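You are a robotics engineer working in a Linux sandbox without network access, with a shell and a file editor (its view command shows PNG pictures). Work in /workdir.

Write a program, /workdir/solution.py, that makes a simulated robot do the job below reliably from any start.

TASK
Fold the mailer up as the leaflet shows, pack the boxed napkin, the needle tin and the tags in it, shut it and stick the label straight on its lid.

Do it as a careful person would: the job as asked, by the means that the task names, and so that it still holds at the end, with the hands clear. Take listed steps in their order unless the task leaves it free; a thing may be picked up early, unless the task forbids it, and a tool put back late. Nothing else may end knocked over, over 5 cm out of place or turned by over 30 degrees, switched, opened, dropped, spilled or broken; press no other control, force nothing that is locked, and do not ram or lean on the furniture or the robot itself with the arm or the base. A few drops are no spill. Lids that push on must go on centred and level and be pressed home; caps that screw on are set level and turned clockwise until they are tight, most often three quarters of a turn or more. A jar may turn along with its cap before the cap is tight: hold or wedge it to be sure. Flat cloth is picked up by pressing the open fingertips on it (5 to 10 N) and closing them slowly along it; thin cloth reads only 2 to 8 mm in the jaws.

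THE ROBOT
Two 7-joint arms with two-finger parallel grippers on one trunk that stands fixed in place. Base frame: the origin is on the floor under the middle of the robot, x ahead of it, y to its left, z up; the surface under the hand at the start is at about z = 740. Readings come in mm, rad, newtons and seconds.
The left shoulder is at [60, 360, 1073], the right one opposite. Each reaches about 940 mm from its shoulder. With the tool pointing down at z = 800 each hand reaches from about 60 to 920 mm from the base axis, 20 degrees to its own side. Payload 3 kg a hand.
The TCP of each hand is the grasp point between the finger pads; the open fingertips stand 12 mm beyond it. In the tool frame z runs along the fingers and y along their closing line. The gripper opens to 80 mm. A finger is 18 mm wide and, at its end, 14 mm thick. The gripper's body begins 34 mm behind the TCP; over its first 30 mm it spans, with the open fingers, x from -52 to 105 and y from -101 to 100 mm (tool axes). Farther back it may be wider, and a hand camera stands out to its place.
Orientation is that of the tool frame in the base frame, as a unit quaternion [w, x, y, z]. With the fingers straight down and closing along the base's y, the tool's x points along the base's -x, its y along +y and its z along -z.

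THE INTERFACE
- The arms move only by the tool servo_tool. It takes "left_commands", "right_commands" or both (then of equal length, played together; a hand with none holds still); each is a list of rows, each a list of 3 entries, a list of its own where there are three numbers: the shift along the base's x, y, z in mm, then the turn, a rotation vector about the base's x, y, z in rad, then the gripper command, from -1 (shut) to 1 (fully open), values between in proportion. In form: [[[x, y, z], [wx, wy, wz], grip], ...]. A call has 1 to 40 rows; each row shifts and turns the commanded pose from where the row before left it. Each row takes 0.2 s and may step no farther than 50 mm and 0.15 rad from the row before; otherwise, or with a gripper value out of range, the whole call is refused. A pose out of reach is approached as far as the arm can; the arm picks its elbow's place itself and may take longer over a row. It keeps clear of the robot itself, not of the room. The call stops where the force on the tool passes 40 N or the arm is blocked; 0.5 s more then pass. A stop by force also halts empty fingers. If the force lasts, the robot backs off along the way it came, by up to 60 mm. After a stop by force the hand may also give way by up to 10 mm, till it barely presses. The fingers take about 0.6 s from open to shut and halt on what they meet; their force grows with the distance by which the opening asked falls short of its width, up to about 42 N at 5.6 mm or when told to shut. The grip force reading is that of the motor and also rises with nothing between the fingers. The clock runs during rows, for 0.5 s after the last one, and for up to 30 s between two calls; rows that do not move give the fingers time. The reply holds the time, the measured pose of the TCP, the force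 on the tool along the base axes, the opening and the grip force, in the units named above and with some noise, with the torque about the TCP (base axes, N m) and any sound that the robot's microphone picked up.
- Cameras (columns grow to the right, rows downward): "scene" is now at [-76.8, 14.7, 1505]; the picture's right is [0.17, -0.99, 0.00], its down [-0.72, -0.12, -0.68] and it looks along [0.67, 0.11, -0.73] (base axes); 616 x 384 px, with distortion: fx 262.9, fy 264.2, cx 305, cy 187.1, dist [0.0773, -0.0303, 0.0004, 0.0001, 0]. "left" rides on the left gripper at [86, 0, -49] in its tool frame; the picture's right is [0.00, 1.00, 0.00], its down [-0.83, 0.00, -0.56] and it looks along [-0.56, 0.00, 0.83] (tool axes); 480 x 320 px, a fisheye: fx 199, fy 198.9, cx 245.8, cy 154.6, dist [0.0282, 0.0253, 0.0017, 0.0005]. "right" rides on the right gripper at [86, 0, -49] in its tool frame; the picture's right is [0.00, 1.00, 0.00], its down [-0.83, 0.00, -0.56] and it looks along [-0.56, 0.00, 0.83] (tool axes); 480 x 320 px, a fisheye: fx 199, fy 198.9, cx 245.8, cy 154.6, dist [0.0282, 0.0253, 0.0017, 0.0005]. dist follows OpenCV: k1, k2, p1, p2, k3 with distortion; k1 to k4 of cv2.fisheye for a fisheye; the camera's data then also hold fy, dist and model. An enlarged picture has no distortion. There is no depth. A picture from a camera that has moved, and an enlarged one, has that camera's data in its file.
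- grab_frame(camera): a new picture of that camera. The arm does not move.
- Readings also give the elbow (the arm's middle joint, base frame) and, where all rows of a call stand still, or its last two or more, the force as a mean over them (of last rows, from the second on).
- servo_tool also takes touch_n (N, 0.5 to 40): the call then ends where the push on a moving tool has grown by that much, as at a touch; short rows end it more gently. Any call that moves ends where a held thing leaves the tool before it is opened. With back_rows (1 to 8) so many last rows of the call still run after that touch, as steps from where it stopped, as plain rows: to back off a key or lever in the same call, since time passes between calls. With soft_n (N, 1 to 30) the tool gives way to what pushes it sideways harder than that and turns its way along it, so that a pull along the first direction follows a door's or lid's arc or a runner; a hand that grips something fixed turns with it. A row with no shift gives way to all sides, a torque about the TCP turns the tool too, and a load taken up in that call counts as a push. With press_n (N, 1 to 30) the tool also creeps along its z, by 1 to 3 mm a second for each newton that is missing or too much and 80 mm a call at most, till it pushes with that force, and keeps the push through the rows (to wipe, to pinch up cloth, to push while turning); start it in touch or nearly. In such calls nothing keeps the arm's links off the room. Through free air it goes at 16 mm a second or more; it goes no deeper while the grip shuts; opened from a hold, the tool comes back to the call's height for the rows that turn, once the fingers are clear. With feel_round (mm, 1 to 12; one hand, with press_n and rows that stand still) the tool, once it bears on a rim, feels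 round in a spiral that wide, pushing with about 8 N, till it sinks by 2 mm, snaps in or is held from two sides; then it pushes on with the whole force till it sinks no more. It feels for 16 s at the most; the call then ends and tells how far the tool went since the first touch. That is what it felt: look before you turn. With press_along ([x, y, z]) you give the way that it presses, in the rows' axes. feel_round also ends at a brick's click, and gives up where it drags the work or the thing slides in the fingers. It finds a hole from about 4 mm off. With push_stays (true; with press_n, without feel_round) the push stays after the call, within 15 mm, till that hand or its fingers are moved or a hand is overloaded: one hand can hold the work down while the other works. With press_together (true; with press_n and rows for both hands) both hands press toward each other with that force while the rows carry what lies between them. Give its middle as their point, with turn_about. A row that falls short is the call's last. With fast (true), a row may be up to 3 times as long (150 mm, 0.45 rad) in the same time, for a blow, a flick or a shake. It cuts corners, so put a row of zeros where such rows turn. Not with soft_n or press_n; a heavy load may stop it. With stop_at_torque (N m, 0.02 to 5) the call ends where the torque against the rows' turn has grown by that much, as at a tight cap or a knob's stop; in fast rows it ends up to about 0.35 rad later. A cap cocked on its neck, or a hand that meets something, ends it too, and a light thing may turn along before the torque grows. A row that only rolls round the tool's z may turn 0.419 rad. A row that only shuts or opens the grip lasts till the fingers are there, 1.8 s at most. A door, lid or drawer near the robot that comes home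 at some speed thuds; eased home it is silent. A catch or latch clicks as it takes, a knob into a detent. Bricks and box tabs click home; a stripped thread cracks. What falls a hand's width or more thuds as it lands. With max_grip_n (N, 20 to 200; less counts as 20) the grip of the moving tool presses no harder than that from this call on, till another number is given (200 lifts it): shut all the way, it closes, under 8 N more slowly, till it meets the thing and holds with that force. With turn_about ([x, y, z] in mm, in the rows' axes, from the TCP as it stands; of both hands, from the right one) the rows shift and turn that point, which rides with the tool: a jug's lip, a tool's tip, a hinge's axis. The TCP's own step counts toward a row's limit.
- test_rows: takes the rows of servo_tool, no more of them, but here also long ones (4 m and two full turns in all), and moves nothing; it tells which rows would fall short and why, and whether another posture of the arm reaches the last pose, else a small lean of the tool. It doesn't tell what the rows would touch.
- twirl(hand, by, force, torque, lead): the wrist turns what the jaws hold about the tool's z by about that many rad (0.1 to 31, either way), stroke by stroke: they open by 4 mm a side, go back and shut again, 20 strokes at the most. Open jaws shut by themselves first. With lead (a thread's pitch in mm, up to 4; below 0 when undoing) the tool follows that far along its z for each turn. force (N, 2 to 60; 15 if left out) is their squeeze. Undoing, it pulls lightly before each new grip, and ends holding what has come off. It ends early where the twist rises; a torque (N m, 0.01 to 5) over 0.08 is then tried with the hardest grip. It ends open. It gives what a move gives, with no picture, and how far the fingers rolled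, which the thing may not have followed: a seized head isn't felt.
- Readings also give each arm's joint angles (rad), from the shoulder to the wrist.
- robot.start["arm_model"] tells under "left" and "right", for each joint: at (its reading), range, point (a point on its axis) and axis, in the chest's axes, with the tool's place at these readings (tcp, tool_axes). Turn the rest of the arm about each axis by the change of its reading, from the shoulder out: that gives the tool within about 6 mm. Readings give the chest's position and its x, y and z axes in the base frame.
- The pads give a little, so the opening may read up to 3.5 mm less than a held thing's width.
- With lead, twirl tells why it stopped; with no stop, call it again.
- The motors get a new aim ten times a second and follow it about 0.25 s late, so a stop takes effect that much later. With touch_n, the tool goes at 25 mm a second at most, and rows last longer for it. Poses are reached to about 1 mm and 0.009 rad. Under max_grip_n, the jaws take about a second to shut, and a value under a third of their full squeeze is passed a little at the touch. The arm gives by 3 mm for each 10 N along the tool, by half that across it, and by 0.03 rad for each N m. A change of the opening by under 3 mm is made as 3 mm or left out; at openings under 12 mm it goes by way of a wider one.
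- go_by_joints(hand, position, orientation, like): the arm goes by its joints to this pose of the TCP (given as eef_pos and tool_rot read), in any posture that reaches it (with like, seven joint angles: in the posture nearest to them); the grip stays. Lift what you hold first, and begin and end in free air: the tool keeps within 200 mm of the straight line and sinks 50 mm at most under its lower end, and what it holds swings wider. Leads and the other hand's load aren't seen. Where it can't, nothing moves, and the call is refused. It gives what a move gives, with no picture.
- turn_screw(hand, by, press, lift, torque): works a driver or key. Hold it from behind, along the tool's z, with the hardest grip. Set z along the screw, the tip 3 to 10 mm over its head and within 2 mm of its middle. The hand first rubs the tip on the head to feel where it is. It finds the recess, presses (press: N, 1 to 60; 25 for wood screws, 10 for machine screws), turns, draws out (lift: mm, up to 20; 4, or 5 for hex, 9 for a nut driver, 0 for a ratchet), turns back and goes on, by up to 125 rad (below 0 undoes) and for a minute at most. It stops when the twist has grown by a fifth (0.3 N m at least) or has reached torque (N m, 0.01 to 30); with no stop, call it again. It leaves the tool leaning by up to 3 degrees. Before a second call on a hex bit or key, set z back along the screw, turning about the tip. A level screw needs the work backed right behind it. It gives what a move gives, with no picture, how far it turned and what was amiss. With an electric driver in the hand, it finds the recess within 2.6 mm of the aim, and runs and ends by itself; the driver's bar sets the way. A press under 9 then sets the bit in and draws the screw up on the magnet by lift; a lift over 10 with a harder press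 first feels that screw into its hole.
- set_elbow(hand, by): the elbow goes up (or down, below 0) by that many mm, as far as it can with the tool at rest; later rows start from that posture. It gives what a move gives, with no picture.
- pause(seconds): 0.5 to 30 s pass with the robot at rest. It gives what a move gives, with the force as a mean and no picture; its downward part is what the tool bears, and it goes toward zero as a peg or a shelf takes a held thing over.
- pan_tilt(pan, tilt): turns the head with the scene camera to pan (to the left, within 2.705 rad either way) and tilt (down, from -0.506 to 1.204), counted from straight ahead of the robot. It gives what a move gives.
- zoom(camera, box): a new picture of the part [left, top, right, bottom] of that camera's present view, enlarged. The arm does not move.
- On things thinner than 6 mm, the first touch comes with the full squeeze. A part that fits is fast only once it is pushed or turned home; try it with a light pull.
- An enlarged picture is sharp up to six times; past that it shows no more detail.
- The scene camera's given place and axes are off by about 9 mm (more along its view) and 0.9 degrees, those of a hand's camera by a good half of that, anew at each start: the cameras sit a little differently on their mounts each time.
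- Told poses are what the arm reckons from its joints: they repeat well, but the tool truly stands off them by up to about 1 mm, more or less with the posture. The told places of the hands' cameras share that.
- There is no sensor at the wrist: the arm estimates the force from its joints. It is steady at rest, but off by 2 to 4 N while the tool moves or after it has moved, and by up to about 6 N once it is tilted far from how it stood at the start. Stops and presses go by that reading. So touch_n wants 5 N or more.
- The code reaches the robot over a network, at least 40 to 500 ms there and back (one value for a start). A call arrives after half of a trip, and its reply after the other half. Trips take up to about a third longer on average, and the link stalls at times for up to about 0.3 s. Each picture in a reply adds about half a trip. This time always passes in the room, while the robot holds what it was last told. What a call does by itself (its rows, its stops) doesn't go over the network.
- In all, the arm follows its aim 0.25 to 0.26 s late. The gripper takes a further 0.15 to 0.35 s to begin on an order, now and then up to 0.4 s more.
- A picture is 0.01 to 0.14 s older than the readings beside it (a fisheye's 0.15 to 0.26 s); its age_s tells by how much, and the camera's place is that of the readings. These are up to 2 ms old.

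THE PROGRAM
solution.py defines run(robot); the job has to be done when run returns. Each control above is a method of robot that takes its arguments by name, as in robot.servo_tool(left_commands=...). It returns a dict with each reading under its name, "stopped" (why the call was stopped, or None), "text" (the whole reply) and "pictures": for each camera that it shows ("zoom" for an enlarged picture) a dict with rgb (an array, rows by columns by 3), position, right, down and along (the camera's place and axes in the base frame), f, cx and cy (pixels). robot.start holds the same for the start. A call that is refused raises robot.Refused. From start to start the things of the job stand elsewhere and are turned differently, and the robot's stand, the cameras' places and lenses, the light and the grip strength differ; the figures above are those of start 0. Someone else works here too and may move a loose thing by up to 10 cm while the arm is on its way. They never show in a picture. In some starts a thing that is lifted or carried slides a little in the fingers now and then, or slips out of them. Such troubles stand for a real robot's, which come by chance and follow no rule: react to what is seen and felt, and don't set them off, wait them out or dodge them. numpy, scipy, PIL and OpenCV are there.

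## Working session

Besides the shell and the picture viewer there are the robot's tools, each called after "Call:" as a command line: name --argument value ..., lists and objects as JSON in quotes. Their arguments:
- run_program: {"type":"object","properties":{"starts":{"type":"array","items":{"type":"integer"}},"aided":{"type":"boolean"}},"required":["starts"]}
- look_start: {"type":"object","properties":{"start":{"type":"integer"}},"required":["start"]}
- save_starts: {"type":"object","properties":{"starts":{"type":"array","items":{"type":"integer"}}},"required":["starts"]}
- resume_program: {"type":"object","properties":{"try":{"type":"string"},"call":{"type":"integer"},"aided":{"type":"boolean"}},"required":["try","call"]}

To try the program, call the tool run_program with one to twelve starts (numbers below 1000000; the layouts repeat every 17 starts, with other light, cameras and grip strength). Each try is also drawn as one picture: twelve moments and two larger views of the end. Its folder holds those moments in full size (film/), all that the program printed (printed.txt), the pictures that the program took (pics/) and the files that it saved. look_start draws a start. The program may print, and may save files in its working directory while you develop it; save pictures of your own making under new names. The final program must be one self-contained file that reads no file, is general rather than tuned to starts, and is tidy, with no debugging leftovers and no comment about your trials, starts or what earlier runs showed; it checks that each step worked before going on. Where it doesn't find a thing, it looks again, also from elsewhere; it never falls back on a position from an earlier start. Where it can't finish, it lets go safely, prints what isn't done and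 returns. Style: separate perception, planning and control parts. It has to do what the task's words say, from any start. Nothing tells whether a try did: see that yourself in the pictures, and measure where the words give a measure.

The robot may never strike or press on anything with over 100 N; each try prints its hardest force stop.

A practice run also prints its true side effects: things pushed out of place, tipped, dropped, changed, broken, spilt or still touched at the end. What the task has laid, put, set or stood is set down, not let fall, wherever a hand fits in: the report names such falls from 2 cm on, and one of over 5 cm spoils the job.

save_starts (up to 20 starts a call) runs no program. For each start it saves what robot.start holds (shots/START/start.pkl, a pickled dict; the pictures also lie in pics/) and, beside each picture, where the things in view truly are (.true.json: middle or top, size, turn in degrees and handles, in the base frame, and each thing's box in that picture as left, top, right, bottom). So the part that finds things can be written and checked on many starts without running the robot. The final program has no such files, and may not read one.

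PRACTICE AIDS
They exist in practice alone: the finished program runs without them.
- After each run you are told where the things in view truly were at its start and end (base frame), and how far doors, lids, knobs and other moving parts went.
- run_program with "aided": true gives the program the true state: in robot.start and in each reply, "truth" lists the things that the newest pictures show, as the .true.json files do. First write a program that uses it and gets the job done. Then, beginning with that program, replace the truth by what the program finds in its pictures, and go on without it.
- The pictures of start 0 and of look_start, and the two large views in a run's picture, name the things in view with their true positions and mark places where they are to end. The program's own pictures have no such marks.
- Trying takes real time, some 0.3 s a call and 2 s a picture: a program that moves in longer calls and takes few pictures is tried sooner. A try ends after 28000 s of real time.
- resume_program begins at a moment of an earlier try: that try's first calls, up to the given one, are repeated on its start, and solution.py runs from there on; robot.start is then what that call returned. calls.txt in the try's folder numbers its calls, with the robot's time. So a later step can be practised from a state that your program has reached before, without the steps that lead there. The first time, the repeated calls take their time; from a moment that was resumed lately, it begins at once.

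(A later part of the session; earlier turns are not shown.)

```bash
cd /workdir && cat src/p7_job.py
```

```text
# =============================================================================
# Control: the job
# =============================================================================

TRAVEL_HEIGHT = 175.0
PARKED = {"left": touching((420, 560, 280), tool(-90)), "right": touching((440, -330, 280), tool(-90))}
NEARBY = grid(np.arange(-120, 121, 8), np.arange(-120, 121, 8), np.arange(-30, 31, 5))
FOLD_SPREAD, FOUND = 7.0, 0.3


class Eyes:
    """Takes the pictures."""

    def __init__(self, motion):
        self.motion = motion
        pictures = motion.robot.start["pictures"]
        self.cameras = {name: Camera(pictures[name]) for name in ("scene", *HANDS)}
        self.scene = View(self.cameras["scene"], pictures["scene"])

    def views(self, *names):
        self.motion.pause(0.5)
        views = [View(self.cameras[name], self.motion.call("grab_frame", camera=name)["pictures"][name]) for name in names]
        if "scene" in names:
            self.scene = views[names.index("scene")]
        return views

    def enlarged(self, point, radius):
        """A new picture of the scene round a point."""
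        rows, columns = self.scene.shape
        half = radius * self.scene.scale(point) * np.array([1.3, 0.85])
        middle = self.scene.project(point)
        box = np.clip([middle - half, middle + half], 0, (columns, rows)).ravel()
        picture = self.motion.call("zoom", camera="scene", box=[int(v) for v in box])["pictures"]["zoom"]
        return View(self.cameras["scene"], picture, self.scene)


class Bench:
    """What is known of the table, and the ways of looking and moving that all the steps share."""

    def __init__(self, robot):
        self.motion = Motion(robot)
        self.eyes = Eyes(self.motion)
        self.mailer, self.folds, self.seen_folds = None, {}, {}
        self.things, self.planner, self.fixed = {}, None, set()
        self.source = None

    # --- travelling ---

    def hover(self, poses, frame=None):
        """Bring hands over their poses and a hand with none out of the way."""
        motion = self.motion
        motion.frame = frame or self.mailer
        motion.rise(HANDS, TRAVEL_HEIGHT)
        over = {hand: pose.raised(max(0, TRAVEL_HEIGHT - hand_points(pose)[:, 2].min())) for hand, pose in poses.items()}
        apart = {hand: motion.frame.axes.T @ (0, -80 * side, 0) for hand, side in SIDES.items()}
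        ends = {hand: motion.frame.local(BASE.place(pose)) for hand, pose in PARKED.items()}
        ends.update({hand: pose.shifted(*apart[hand] * (len(over) - 1)) for hand, pose in over.items()})
        if np.linalg.norm(motion.aim("left").position - motion.aim("right").position) < 330:
            motion.go({hand: motion.aim(hand).shifted(*apart[hand]) for hand in HANDS})
        for hand in sorted(HANDS, key=lambda hand: -np.linalg.norm(ends[hand].position - motion.aim(OTHER[hand]).position)):
            if np.abs(ends[hand].position - motion.aim(hand).position).max() > 1 or not np.allclose(
                    ends[hand].axes, motion.aim(hand).axes, atol=0.01):
                motion.swing(hand, ends[hand])
        if over:
            motion.go(over)

    def approach(self, poses, gap):
        """Bring hands to a gap above their poses on the mailer, looking twice on the way."""
        for _ in range(3):
            self.hover(poses)
            if self.see(*poses) > 25:
                continue
            self.motion.go({hand: pose.raised(gap + 25) for hand, pose in poses.items()}, step=25)
            if self.see(*poses, known=300) < 12:
                self.motion.go({hand: pose.raised(gap) for hand, pose in poses.items()}, step=12)
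                return
        raise Trouble("the mailer does not stay where it was seen")

    # --- looking ---

    def _overview(self):
        """A view of the table that shows the blank and the order board, and their places in it."""
        self.hover({}, BASE)
        for head in (None, (0.0, 0.85), (0.3, 0.75)):
            if head:
                self.motion.call("pan_tilt", pan=head[0], tilt=head[1])
            scene, = self.eyes.views("scene")
            blank, board = find_blank(scene), find_board(scene)
            if blank and board:
                return scene, blank, board
        raise Trouble("the blank or the order board is not in sight")

    def survey(self):
        """Find the blank, calibrate the cameras on it and map the table."""
        scene, blank, board = self._overview()
        middle = blank.to_base((0, 50, 0))
        views = [self.eyes.enlarged(middle, 300)]
        stations = [("left", spin, middle[:2] + shift, height) for spin, shift, height in (
            (-170, (-20, 120), 250), (-90, (-90, 0), 200), (-10, (-40, -70), 230))]
        stations += [("right", spin, np.minimum(middle[:2] + shift, (600, 150)), height) for spin, shift, height in (
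            (0, (-30, -180), 240), (-90, (-110, -110), 200))]
        stations.append(("right", -150, np.minimum(board.frame.origin[:2] + (0, 110), (640, 50)), 260))
        for hand, spin, place, height in stations:
            self.hover({hand: touching((*place, height), tool(spin), 80)}, BASE)
            views += self.eyes.views(hand)
        rough = fit_mailer(views[1:4], blank, {}, reaches=(60, 40, 25))
        seen = fit_mailer(views, rough.frame, {}, calibrate=self.eyes.cameras.values(), reaches=(55, 25, 14, 8, 5, 3, 3))
        board = find_board(scene)
        if seen.support < 500 or seen.misfit > 0.05 or board is None:
            raise Trouble("the views of the blank do not agree")
        self.mailer = seen.frame
        self.planner = Planner(self.motion.arms, Room(scene, [scene, *views], seen.frame, board), self.things)
        label = Block(board.frame.moved(0, 50), LABEL_WIDTH, LABEL_LENGTH, FEEDER_TOP, FEEDER_TOP)
        self.things.update({"board": board, "label": label, "feeder": feeder_under(label)})
        close = [self.eyes.enlarged(board.frame.origin, 230), views[-1]]
        for name, size in ITEMS.items():
            anywhere = Block(board.frame.moved(0, -80), *size, BOARD_TOP, BOARD_TOP + ITEM_HEIGHT)
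            self.things[name] = find_block(close, name, anywhere, span=150, turns=90)[0]

    def _loose(self):
        return {name: FOLD_SPREAD for name, angle in self.folds.items() if angle and name not in self.fixed}

    def see(self, *hands, known=0):
        """Look at the mailer, with more cameras and a wider search if need be. Gives how far off it was.

        Unless it has moved, its earlier place counts like so many known points of its outline.
        """
        views = self.eyes.views(*hands)
        seen = fit_mailer(views, self.mailer, self.folds, self._loose())
        if not seen.trusted or seen.support < 200 and seen.frame.offset(self.mailer) > 12:
            views = views + [self.eyes.enlarged(self.mailer.to_base((0, 40, 30)), 330)]
            seen = fit_mailer(views, self.mailer, self.folds, self._loose())
        if not seen.trusted:
            seen = fit_mailer(views, search_mailer(views, self.folds, self.mailer + NEARBY), self.folds, self._loose())
        if not seen.trusted:
            raise Trouble("the mailer does not look as it should")
        offset = seen.frame.offset(self.mailer)
        self.mailer = self.motion.frame = seen.frame.toward(self.mailer, (offset < 12) * known / (known + seen.support))
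        self.seen_folds = seen.folds
        return offset

    def look_out(self, point, spin=-90.0, height=250.0):
        """The right hand's view of a spot from above."""
        shoulder = self.motion.arms["right"].shoulder[:2]
        way = point[:2] - (rz(spin) @ (0, 60, 0))[:2] - shoulder
        place = shoulder + unit(way) * np.clip(np.linalg.norm(way), 380, 690)
        self.hover({"right": touching((place[0], max(place[1], -430), height), tool(spin), 80)}, BASE)
        return self.eyes.views("right")

    def _spot(self, views, name, span):
        block = find_block(views, name, self.things[name], span, turns=90 if name in ITEMS else 45)[0]
        block, score = find_block(views, name, resting(block, self.things["board"]) if name in ITEMS else block)
        if score > FOUND:
            self.things[name] = block
        return score > FOUND

    def search(self, name):
        """Find a thing again, from more than one side if need be, and with it the items round it."""
        for spin, span in ((-90, 130), (-150, 130), (-30, 320)):
            views = self.look_out(self.things[name].frame.origin, spin)
            if self._spot(views, name, span):
                for other in ITEMS.keys() & self.things.keys() - {name}:
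                    self._spot(views, other, 110)
                return
        raise Trouble(f"the {name} cannot be found")

    def find_label(self):
        self.search("label")
        label = self.things["label"]
        self.things["feeder"] = feeder_under(label)
        self.things["board"] = self.things["board"]._replace(frame=label.frame.moved(0, -50))

    def still_there(self, name):
        """Look at an item with the right hand, and note its exact place if it has not moved."""
        block, score = find_block(self.eyes.views("right"), name, self.things[name])
        if score > FOUND:
            self.things[name], self.motion.frame = block, block.frame
        return score > FOUND

    def likeliest(self, views, panel, angles):
        """The first of the panel's angles that fits the views best."""
        return max(angles, key=lambda angle: agreement(views, self.mailer, {**self.folds, panel: angle}))

    def confirm(self, stages):
        """Check that panels look more like the first of their stages, the folded one, than like the last."""
        self.motion.rise(HANDS, TRAVEL_HEIGHT)
        views = self.eyes.views(*HANDS)
        for panel, angles in stages.items():
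            if self.likeliest(views, panel, (angles[0], angles[-1])) != angles[0]:
                raise Trouble(f"the {panel} is not folded")

    def reassess(self, stages):
        """After a mishap, find the mailer again, and the stages that its panels are at."""
        self.hover({})
        views = [self.eyes.enlarged(self.mailer.to_base((0, 40, 30)), 330)]
        self.hover({"left": touching((-90, 30, 260), tool(-90))})
        views += self.eyes.views("left")
        for _ in range(2):
            self.mailer = search_mailer(views, self.folds, self.mailer + NEARBY)
            self.mailer = fit_mailer(views, self.mailer, self.folds).frame
            for panel, angles in stages.items():
                self.folds[panel] = self.likeliest(views, panel, angles)

    # --- touching and sliding ---

    def touch_table(self, poses):
        """Ease fingertips from above onto the table. Gives each hand's height at which they just clear it."""
        motion = self.motion
        motion.go({hand: pose.raised(3) for hand, pose in poses.items()}, step=4)
        motion.go({hand: pose.raised(-2.2) for hand, pose in poses.items()}, step=1.5)

        def heights():
            return {hand: (motion.frame.local(motion.measured(hand)).position - pose.position)[2] for hand, pose in poses.items()}

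        floors = {hand: np.clip(height, -0.8, 2.5) for hand, height in heights().items()}
        motion.go({hand: [pose.raised(floors[hand] + 1.5), pose.raised(floors[hand] + 1)] for hand, pose in poses.items()}, step=1.5)
        return {hand: 2 * floors[hand] + 1.7 - height for hand, height in heights().items()}

    def bear_down(self, hand, pose, force=20.0):
        """Press from just above a pose. The arm pushes away from its shoulder as it does, so aim toward that."""
        motion = self.motion
        down = np.array([0, 0, -1.0]) + 0.33 * unit(motion.frame.to_local(motion.arms[hand].shoulder) * (1, 1, 0))
        motion.go({hand: pose.raised(3)}, step=4)
        idle = motion.force(hand)[2]
        motion.go({hand: [pose, pose.shifted(*6 * down)]}, step=1.5)
        more = np.clip((force - (motion.force(hand)[2] - idle)) / 2.6, 0, 7)
        if more > 1:
            motion.go({hand: pose.shifted(*(6 + more) * down)}, step=1.5)

    def pinch(self, hand):
        self.motion.grip(hand, 0)
        if self.motion.width(hand) < 0.8:
            raise Trouble("the fingers missed the card")

    def let_go(self, hand, width=40.0):
        self.motion.grip(hand, width)
        self.motion.go({hand: self.motion.aim(hand).drawn_back(45)}, step=20)

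    def withdraw(self):
        """Let go of the card and lift the hands clear. A thing that is being carried stays in the hand."""
        motion = self.motion
        motion.go({hand: motion.aim(hand).shifted(*motion.lag(hand)) for hand in HANDS}, step=3, slack=np.inf)
        for hand in HANDS:
            if hand_points(motion.aim(hand))[:, 2].min() < 140 and not (hand == "right" and self.source):
                squeezing = motion.aim(hand).width < motion.width(hand) - 0.8
                self.let_go(hand, motion.width(hand) + 16 * squeezing)
        motion.rise(HANDS, TRAVEL_HEIGHT, step=12)

    def pick(self):
        """Note where the right hand has taken a thing."""
        self.source = self.motion.aims["right"], self.motion.joints("right")

    def put_back(self):
        """Set what the right hand carries down where it was taken."""
        motion, (pose, joints) = self.motion, self.source
        motion.frame, self.source = BASE, None
        motion.swing("right", BASE.local(pose).raised(150), joints)
        motion.go({"right": BASE.local(pose).raised(2)}, step=8)
        self.let_go("right", motion.width("right") + 14)

    def slide(self, hands, goal, step=15.0):
        """Move the mailer with the hands that have it."""
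        motion, start = self.motion, self.mailer
        motion.go({hand: [start.local(start.toward(goal, share).place(motion.aim(hand))) for share in np.linspace(0, 1, 8)[1:]]
                   for hand in hands}, step=step, turn_step=0.06)
        self.mailer = motion.frame = goal

    def take_hold(self, hand, pose):
        self.approach({hand: pose}, 45)
        self.motion.go({hand: pose}, step=15)
        self.pinch(hand)

    def bring(self, task):
        """Slide the mailer to where the task is best done."""
        goal = self.planner.placement(task, self.folds, self.mailer)
        if goal is self.mailer:
            return
        if handles(self.folds):
            hand, pose = self.planner.carrier(self.mailer, goal, handles(self.folds))
            self.take_hold(hand, pose)
            self.slide([hand], goal)
            self.let_go(hand, pose.width)
        else:
            poses = self.planner.cage(self.mailer, goal)
            self.approach(poses, 10)
            heights = self.touch_table(poses)
            self.motion.go({hand: pose.raised(heights[hand] + 0.4) for hand, pose in poses.items()}, step=1)
            self.slide(HANDS, goal, step=8)
            self.motion.rise(HANDS, 20, step=8)
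            self.see(*HANDS)
            if self.mailer.offset(goal) > 25:
                raise Trouble("the blank did not follow the hands")


class Folding:
    """Folds the blank into an open box."""

    WORK = Frame(500, 210, -90)

    def __init__(self, bench):
        self.bench, self.motion, self.folds = bench, bench.motion, bench.folds
        self.done = set()

    def _feel_edge(self, hand, flap):
        """Set the fingertips on the table and against a flat flap's edge. Gives their height and the flap as felt."""
        motion = self.motion
        height = self.bench.touch_table({hand: flap.at_edge(0, -8, 0)})[hand]
        motion.go({hand: flap.at_edge(0, -3.5, height)}, step=1.5)
        for push in (3, 5, 7, 9):
            motion.go({hand: flap.at_edge(0, push, height)}, step=1)
            lag = motion.lag(hand) @ flap.outward
            if lag > 2.5:
                break
        return height, flap.shifted(np.clip(push - lag - 0.3, -4, 6))

    def _lift(self, crease):
        """Raise a flat flap by friction on its edge, in two strokes, and get the fingers behind it."""
        motion, hand = self.motion, crease.hand
        for push in (5.3, 6.5, 7.5):
            height, flap = self._feel_edge(hand, crease.flap)
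            for top in (28, 50):
                motion.go({hand: flap.at_edge(0, push, height)}, step=1)
                motion.go({hand: [flap.at_edge(angle, push * min(1, 1.4 - angle / 60), height)
                                  for angle in np.linspace(0, top, top // 4)[1:]]}, step=8)
                motion.go({hand: [flap.off_edge(angle) for angle in np.linspace(top, 6, 4)]}, step=15)
                if top < 50:
                    motion.go({hand: [flap.at_edge(0, -8, height), flap.at_edge(0, -3.5, height)]}, step=2)
            motion.go({hand: crease._replace(flap=flap).sweep()}, step=8)
            if self.bench.likeliest(self.bench.eyes.views(hand), crease.panel, (0, 75)):
                return
            motion.go({hand: [flap.off_edge(angle) for angle in (75, 55, 35, 15)] + [flap.at_edge(0, -9, 10)]}, step=12)
            self.bench.see(*HANDS)
        raise Trouble(f"the {crease.panel} would not lift")

    def _fold_over(self, crease):
        self._lift(crease)
        self.motion.go({crease.hand: crease.over()}, step=8)
        self.folds[crease.panel] = crease.rest

    def _begin(self, crease, task):
        self.bench.bring(task)
        self.bench.approach(crease.ready(), 10)
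        self.bench.bear_down(OTHER[crease.hand], crease.hold)
        self._fold_over(crease)

    def _single(self, panel, task, seconds):
        crease = CREASES[panel]
        self._begin(crease, task)
        self.motion.pause(seconds)
        self.motion.go({crease.hand: crease.release()}, step=10)

    def left_inner_wall(self):
        self._single("left inner", crease_task(self.WORK, "left inner", "right inner"), 5)

    def right_inner_wall(self):
        self._single("right inner", crease_task(self.WORK, "left inner", "right inner"), 5)

    def wings(self):
        motion, right, left = self.motion, CREASES["right wing"], CREASES["left wing"]
        self._begin(right, crease_task(self.WORK, "right wing", "left wing"))
        motion.go({"right": right.pressed(5, 8)}, step=2)
        self.folds["right wing"] = 175
        motion.go({"left": [motion.aim("left").raised(15), left.flap.at_edge(0, -8, 60), left.flap.at_edge(0, -9, 12)]})
        self.bench.see("left", known=150)
        self._fold_over(left)
        motion.pause(12)
        motion.go({"left": left.release(), "right": right.release()}, step=10)
        self.folds["right wing"] = right.rest

    def tuck_flap(self):
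        self._single("tuck", crease_task(Frame(490, 210, -35), "tuck"), 8)

    def _take_wing(self):
        """The left hand pinches its wing. Gives the angles that the back wall and the lid are at."""
        motion, start = self.motion, (self.folds.get("back", 0), self.folds.get("lid", 0))
        motion.rise(["left"], 120)
        motion.swing("left", on_wing(*start, -72, 125))
        motion.go({"left": on_wing(*start, -72, 85, 50)})
        self.bench.see("left", known=150)
        motion.go({"left": on_wing(*start, -72, 32, 50)}, step=20)
        motion.go({"left": on_wing(*start, -74, 22, 50)}, step=1)
        self.bench.pinch("left")
        return start

    def front_and_back(self):
        """The right hand folds the front wall and pins it while the left one folds back wall and lid into a Z."""
        motion, front = self.motion, CREASES["front"]
        if self.folds.get("back", 0) < 30:
            self._begin(front, back_task())
            motion.go({"right": front.pressed(4, 6).shifted(y=-4)}, step=2)
            self.folds["front"] = 154
            motion.go({"left": wing_path(self._take_wing(), (22, 0), (35, -45), (65, -72))}, step=4, turn_step=0.05)
            motion.go({"left": wing_path((65, -72), (34, -42))}, step=6)
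            motion.go({"right": front.release()}, step=6)
            start = 34, -42
        else:
            self.bench.approach({"right": FRONT_STOP.pose(-14, 12, 30)}, 10)
            start = self._take_wing()
        motion.go({"right": [FRONT_STOP.pose(-14, 12, 30), FRONT_STOP.pose(-2.5, 12, 30)]}, step=3)
        motion.go({"left": wing_path(start, (95, -98), (130, -122), (162, -146))}, step=4, turn_step=0.05, slack=20)
        motion.pause(12)
        motion.go({"left": wing_path((162, -146), (130, -122), (100, -92))}, step=6, turn_step=0.05)
        self.bench.let_go("left")
        motion.go({"right": FRONT_STOP.pose(-20, 12, 30)})
        self.folds.update({"front": 90, "back": 82, "lid": -88, "left wing": 90})
        self.folds.update({f"{hand} {end} ear": -20 for hand in HANDS for end in ("front", "back")})

    def _ears(self, hand):
        """One hand folds both ears of its side while the other holds the far inner wall."""
        bench, motion, holder = self.bench, self.motion, OTHER[hand]
        goal = bench.planner.placement(ears_task(hand), self.folds, bench.mailer)
        bench.take_hold(holder, on_inner_wall(holder, width=50))
        bench.slide([holder], goal)
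        motion.go({holder: [on_inner_wall(holder, lean) for lean in (6, 12)]}, step=3, turn_step=0.07)
        ears = Ear(hand, "back"), Ear(hand, "front")
        motion.swing(hand, ears[0].ready().raised(120))
        motion.go({hand: ears[0].ready().raised(100)})
        bench.see(hand)
        for ear in ears:
            if ear.panel in self.done and self.folds[ear.panel] > 0:
                continue
            motion.go({hand: ear.ready().raised(110)})
            motion.go({hand: ear.ready()}, step=20)
            motion.go({hand: ear.close_in()}, step=5)
            motion.go({hand: ear.quarter()}, turn_step=0.1)
            motion.go({hand: ear.over()}, step=4, slack=8)
            motion.pause(6)
            motion.go({hand: ear.release()}, step=10)
            motion.rise([hand], 150)
            self.folds.update({ear.panel: 92, ear.wall: ear.wall_rest})
            self.done.add(ear.panel)
        motion.go({holder: on_inner_wall(holder)}, step=3, turn_step=0.07)
        bench.let_go(holder)

    def right_ears(self):
        self._ears("right")

    def left_ears(self):
        self._ears("left")

    def _draw_back_wall(self, hand, back, lid):
        """Draw the back wall upright by a wing, so that its ears lie under the wall tops."""
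        motion = self.motion
        grip = on_wing(back, lid, SIDES[hand] * 73, 36, 50, spin=0)
        motion.go({hand: [grip.raised(75), grip]}, step=20)
        self.bench.pinch(hand)
        motion.go({hand: motion.aim(hand).shifted(y=-3 - 65 * cos(back), z=2)}, step=2)

    def _raise_wall(self, hand, side):
        """Crease the outer wall, roll the inner wall in and straddle the two."""
        motion = self.motion
        motion.go({hand: [side.lift(0, 0, 50).raised(110), side.lift(0, 0, 50)]}, step=20)
        self.bench.pinch(hand)
        motion.go({hand: side.raising()[:4]}, step=5, turn_step=0.07, slack=9)
        motion.go({hand: side.raising()[4:]}, step=5, turn_step=0.07)
        motion.pause(8)
        motion.go({hand: [side.lift(72, -15), side.lift(54, 0)]}, step=5, turn_step=0.06)
        motion.go({hand: [side.lift(54, 0, width) for width in (20, 40, 40, 40)] + [side.lift(54, 0, 40, 85)]}, step=15)
        motion.go({hand: side.behind()}, step=20)
        motion.go({hand: side.rolling()}, step=6)
        motion.go({hand: side.straddling()}, step=4)

    def _press_tab(self, hand, side):
        """The palm presses the wall top flat until the tab clicks into its slot, and then once more."""
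        motion, clicks = self.motion, self.motion.clicks
        for lean in (-9, -13, -6):
            motion.go({hand: [side.palm(65, 2), side.palm(65, lean)]}, step=1, turn_step=0.02)
            for height in (62, 59, 56, 53, 51):
                if motion.clicks > clicks and height < 59 or motion.force(hand)[2] > 28:
                    break
                motion.go({hand: side.palm(height, lean)}, step=1, slack=20)
            motion.go({hand: side.palm(70, -5)}, step=2)
            if motion.clicks > clicks:
                break
        motion.go({hand: [side.palm(height, -7) for height in (66, 59, 59, 70)]}, step=1.5)

    def _side(self, hand):
        """One hand locks its wall while the other holds the front wall, or the back one as long as that is loose."""
        bench, motion, side, holder = self.bench, self.motion, Side(hand), OTHER[hand]
        bench.bring(side_task(hand))
        bench.approach({hand: side.lift(0, 0, 50).raised(60), holder: side.front_hold(80, 50).drawn_back(60)}, 0)
        motion.go({holder: side.front_hold(80, 50)}, step=20)
        motion.go({holder: [side.front_hold(*way) for way in ((83, 30), (86, 20), (88, 10), (91, 0))]}, step=2)
        bench.pinch(holder)
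        motion.go({holder: side.front_hold().raised(-3)}, step=2)
        self.folds["front"] = 90
        if self.folds["back"] < 75:
            self._draw_back_wall(hand, bench.seen_folds["back"], bench.seen_folds["lid"])
            motion.go({hand: motion.aim(hand).shifted(y=9)}, step=2)
            bench.let_go(hand)
            motion.rise([hand], 140)
            self.folds["back"] = 81
        if self.folds.get(hand + " outer", 0) < 25:
            self._raise_wall(hand, side)
        else:
            motion.go({hand: side.regaining()}, step=6)
        motion.go({hand: side.squeezing()})
        if "back" not in bench.fixed:
            bench.let_go(holder)
            motion.go({holder: [motion.aim(holder).shifted(x=-40 * side.side, z=60),
                                touching((-135 * side.side, 60, 160), tool(), 50)]}, step=25)
            self._draw_back_wall(holder, 81, -90)
        self._press_tab(hand, side)
        motion.go({hand: [side.palm(72, 0, 26)] * 3 + [side.palm(150, 0, 26).shifted(x=3 * side.side)]}, step=15)
        bench.let_go(holder)
        locked = ["front", "back", *(f"{hand} {part}" for part in ("outer", "top", "inner", "front ear", "back ear"))]
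        self.folds.update(dict.fromkeys(locked, 89.5))
        bench.confirm({hand + " outer": (89.5, 55)})
        bench.fixed.update(locked)

    def left_side(self):
        self._side("left")

    def right_side(self):
        self._side("right")
```

Call:
run_program --starts '[0,10]' --aided true

```text
start 0: the program ran to its end; ended at 1447 s after 789 calls; force stops 3, the hardest at 47 N; side effects: none; picture: runs/089_start0/film.png
truly, at the start (base frame, mm): mailer middle [513.0, 305.0, 741.0], turned -132.0 degrees; boxed napkin middle [731.0, -139.0, 754.0], turned 103.0 degrees; mailer inside top [516.0, 302.0, 743.0], turned -132.0 degrees; needle tin middle [819.0, -171.0, 754.0], turned 96.0 degrees; tags middle [801.0, -77.0, 754.0], turned 105.0 degrees; label middle [637.0, -156.0, 821.0], turned 101.0 degrees; mailer left outer wall middle [594.0, 395.0, 741.0], turned to -0.0 degrees (shut 90.0, open 0.0); mailer left back ear middle [647.0, 329.0, 741.0], turned to 0.0 degrees (shut 90.0, open 0.0); mailer left wall top middle [618.0, 421.0, 741.0], turned to -0.0 degrees (shut 90.0, open 0.0); mailer left front ear middle [524.0, 440.0, 741.0], turned to -0.0 degrees (shut 90.0, open 0.0); mailer left inner wall middle [642.0, 447.0, 741.0], turned to -0.0 degrees (shut 90.0, open 0.0); mailer back wall middle [576.0, 248.0, 741.0], turned to -0.0 degrees (shut 90.0, open 0.0); label feeder middle [593.0, -165.0, 783.0], turned 101.0 degrees; mailer front wall middle [451.0, 360.0, 741.0], turned to 0.0 degrees (shut 90.0, open 0.0); mailer left lid wing middle [704.0, 268.0, 741.0], turned to 0.0 degrees (shut 90.0, open 0.0); mailer lid middle [637.0, 193.0, 741.0], turned to -0.0 degrees (shut 90.0, open 0.0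)
truly, at the end (base frame, mm): mailer middle [535.0, 203.0, 741.0], turned -66.0 degrees; boxed napkin middle [536.0, 202.0, 751.0], turned 114.0 degrees; mailer inside top [539.0, 205.0, 743.0], turned -66.0 degrees; needle tin middle [534.0, 204.0, 767.0], turned 115.0 degrees; tags middle [801.0, -77.0, 754.0], turned 105.0 degrees; label middle [637.0, -156.0, 821.0], turned 101.0 degrees; label feeder middle [593.0, -165.0, 783.0], turned 101.0 degrees; mailer left lid wing middle [595.0, 314.0, 833.0], turned to 92.2 degrees (shut 90.0, open 0.0); mailer left wall top middle [500.0, 281.0, 806.0], turned to 94.8 degrees (shut 90.0, open 0.0); mailer left outer wall middle [499.0, 284.0, 774.0], turned to 89.6 degrees (shut 90.0, open 0.0); mailer left inner wall middle [501.0, 277.0, 774.0], turned to 84.5 degrees (shut 90.0, open 0.0); mailer left front ear middle [473.0, 269.0, 773.0], turned to 89.4 degrees (shut 90.0, open 0.0); order board middle [687.0, -147.0, 743.0], turned 101.0 degrees; mailer tuck flap middle [683.0, 270.0, 839.0], turned to 66.1 degrees (shut 90.0, open 0.0); mailer lid middle [628.0, 245.0, 809.0], turned to -86.1 degrees (shut 90.0, open 0.0)
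truly, parts that move: mailer left outer wall turns from 90 (shut) to 0 (open) degrees: -0 at the start, -1.5 to 90.4 on the way, 89.6 at the end; mailer left back ear turns from 90 (shut) to 0 (open) degrees: 0 at the start, -29 to 148.6 on the way, 89.4 at the end; mailer left wall top turns from 90 (shut) to 0 (open) degrees: -0 at the start, -1 to 94.9 on the way, 94.8 at the end; mailer left front ear turns from 90 (shut) to 0 (open) degrees: -0 at the start, -36.5 to 154.1 on the way, 89.4 at the end; mailer left inner wall turns from 90 (shut) to 0 (open) degrees: -0 at the start, -24.9 to 154.3 on the way, 84.5 at the end; mailer back wall turns from 90 (shut) to 0 (open) degrees: -0 at the start, -0.1 to 148.5 on the way, 89.2 at the end; mailer front wall turns from 90 (shut) to 0 (open) degrees: 0 at the start, 0 to 150.5 on the way, 89.4 at the end; mailer left lid wing turns from 90 (shut) to 0 (open) degrees: 0 at the start, 0 to 169.5 on the way, 92.2 at the end
Trying to lock the left wall: the left outer is not folded.
Trying to lock the left wall: the left top is not folded.
Trying to pack the needle tin: the needle tin does not show in the box.
Trying to pack the needle tin: a move was stopped: stopped in row 2 (right hand): the force on the tool passed its limit at 47 N (the readings are from after the stop); the commanded pose is now the measured one.
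Trying to pack the needle tin: a pose was out of reach.
Trying to pack the needle tin: a pose was out of reach.
FAILED needle_tin
end r1931 F89 B89 L-86 T66 lo90 lt95 li84 lfe89 lbe89 lw92 ro90 rt92 ri87 rfe89 rbe89 rw91  napkin(-3,-1,11)y0.0 le tin(-6,-2,27)y1.0

start 10: the program ran to its end; ended at 1133 s after 674 calls; force stops 2, the hardest at 40 N; side effects: none; picture: runs/089_start10/film.png
truly, at the start (base frame, mm): mailer middle [453.0, 136.0, 741.0], turned -86.0 degrees; boxed napkin middle [512.0, -239.0, 754.0], turned -173.0 degrees; mailer inside top [457.0, 136.0, 743.0], turned -86.0 degrees; needle tin middle [553.0, -155.0, 754.0], turned -180.0 degrees; tags middle [457.0, -163.0, 754.0], turned -171.0 degrees; label middle [521.0, -334.0, 821.0], turned -175.0 degrees; mailer back wall middle [537.0, 142.0, 741.0], turned to -0.0 degrees (shut 90.0, open 0.0); mailer lid middle [619.0, 149.0, 741.0], turned to -0.0 degrees (shut 90.0, open 0.0); label feeder middle [525.0, -379.0, 783.0], turned -175.0 degrees; mailer left lid wing middle [611.0, 249.0, 741.0], turned to 0.0 degrees (shut 90.0, open 0.0); mailer left back ear middle [527.0, 250.0, 741.0], turned to 0.0 degrees (shut 90.0, open 0.0); mailer right lid wing middle [626.0, 48.0, 741.0], turned to 0.0 degrees (shut 90.0, open 0.0); mailer right back ear middle [544.0, 35.0, 741.0], turned to 0.0 degrees (shut 90.0, open 0.0); mailer tuck flap middle [698.0, 155.0, 741.0], turned to -0.0 degrees (shut 90.0, open 0.0); mailer left outer wall middle [444.0, 257.0, 741.0], turned to -0.0 degrees (shut 90.0, open 0.0); mailer right outer wall middle [462.0, 15.0, 741.0], turned to -0.0 degrees (shut 90.0, open 0.0)
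truly, at the end (base frame, mm): mailer middle [513.0, 212.0, 741.0], turned -88.0 degrees; boxed napkin middle [512.0, -239.0, 754.0], turned -173.0 degrees; mailer inside top [517.0, 212.0, 743.0], turned -88.0 degrees; needle tin middle [553.0, -155.0, 754.0], turned -180.0 degrees; tags middle [457.0, -163.0, 754.0], turned -171.0 degrees; label middle [521.0, -334.0, 821.0], turned -175.0 degrees; label feeder middle [525.0, -379.0, 783.0], turned -175.0 degrees; order board middle [516.0, -283.0, 743.0], turned -175.0 degrees; mailer left wall top middle [511.0, 297.0, 806.0], turned to 91.9 degrees (shut 90.0, open 0.0); mailer left outer wall middle [511.0, 301.0, 774.0], turned to 89.6 degrees (shut 90.0, open 0.0); mailer left inner wall middle [511.0, 293.0, 775.0], turned to 87.4 degrees (shut 90.0, open 0.0); mailer left back ear middle [541.0, 298.0, 773.0], turned to 89.4 degrees (shut 90.0, open 0.0); mailer left lid wing middle [614.0, 291.0, 831.0], turned to 93.1 degrees (shut 90.0, open 0.0); teal stitched napkin middle [686.0, 702.0, 741.0], its own corners [[818.0, 581.0, 741.0], [809.0, 825.0, 742.0], [562.0, 818.0, 741.0], [571.0, 575.0, 743.0]], 100% lying open; mailer front wall middle [462.0, 211.0, 774.0], turned to 90.7 degrees (shut 90.0, open 0.0)
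truly, parts that move: mailer back wall turns from 90 (shut) to 0 (open) degrees: -0 at the start, -0.1 to 145.3 on the way, 88.3 at the end; mailer lid turns from 90 (shut) to 0 (open) degrees: -0 at the start, -140 to 3.4 on the way, -87.6 at the end; mailer left lid wing turns from 90 (shut) to 0 (open) degrees: 0 at the start, 0 to 170.8 on the way, 93.1 at the end; mailer left back ear turns from 90 (shut) to 0 (open) degrees: 0 at the start, -20.8 to 149.9 on the way, 89.4 at the end; mailer right lid wing turns from 90 (shut) to 0 (open) degrees: 0 at the start, 0 to 172 on the way, 90.1 at the end; mailer right back ear turns from 90 (shut) to 0 (open) degrees: 0 at the start, -8.7 to 145.1 on the way, 80.3 at the end; mailer tuck flap turns from 90 (shut) to 0 (open) degrees: -0 at the start, -0 to 115 on the way, 66.1 at the end; mailer left outer wall turns from 90 (shut) to 0 (open) degrees: -0 at the start, -2.2 to 90.5 on the way, 89.6 at the end
Trying to lock the left wall: the left outer is not folded.
Trying to lock the left wall: the left top is not folded.
Trying to lock the left wall: the left top is not folded.
Trying to lock the left wall: the left top is not folded.
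FAILED left_side
end r1554 F91 B88 L-88 T66 lo90 lt92 li87 lfe90 lbe89 lw93 rt62 ri27 rfe101 rbe80 rw90
```

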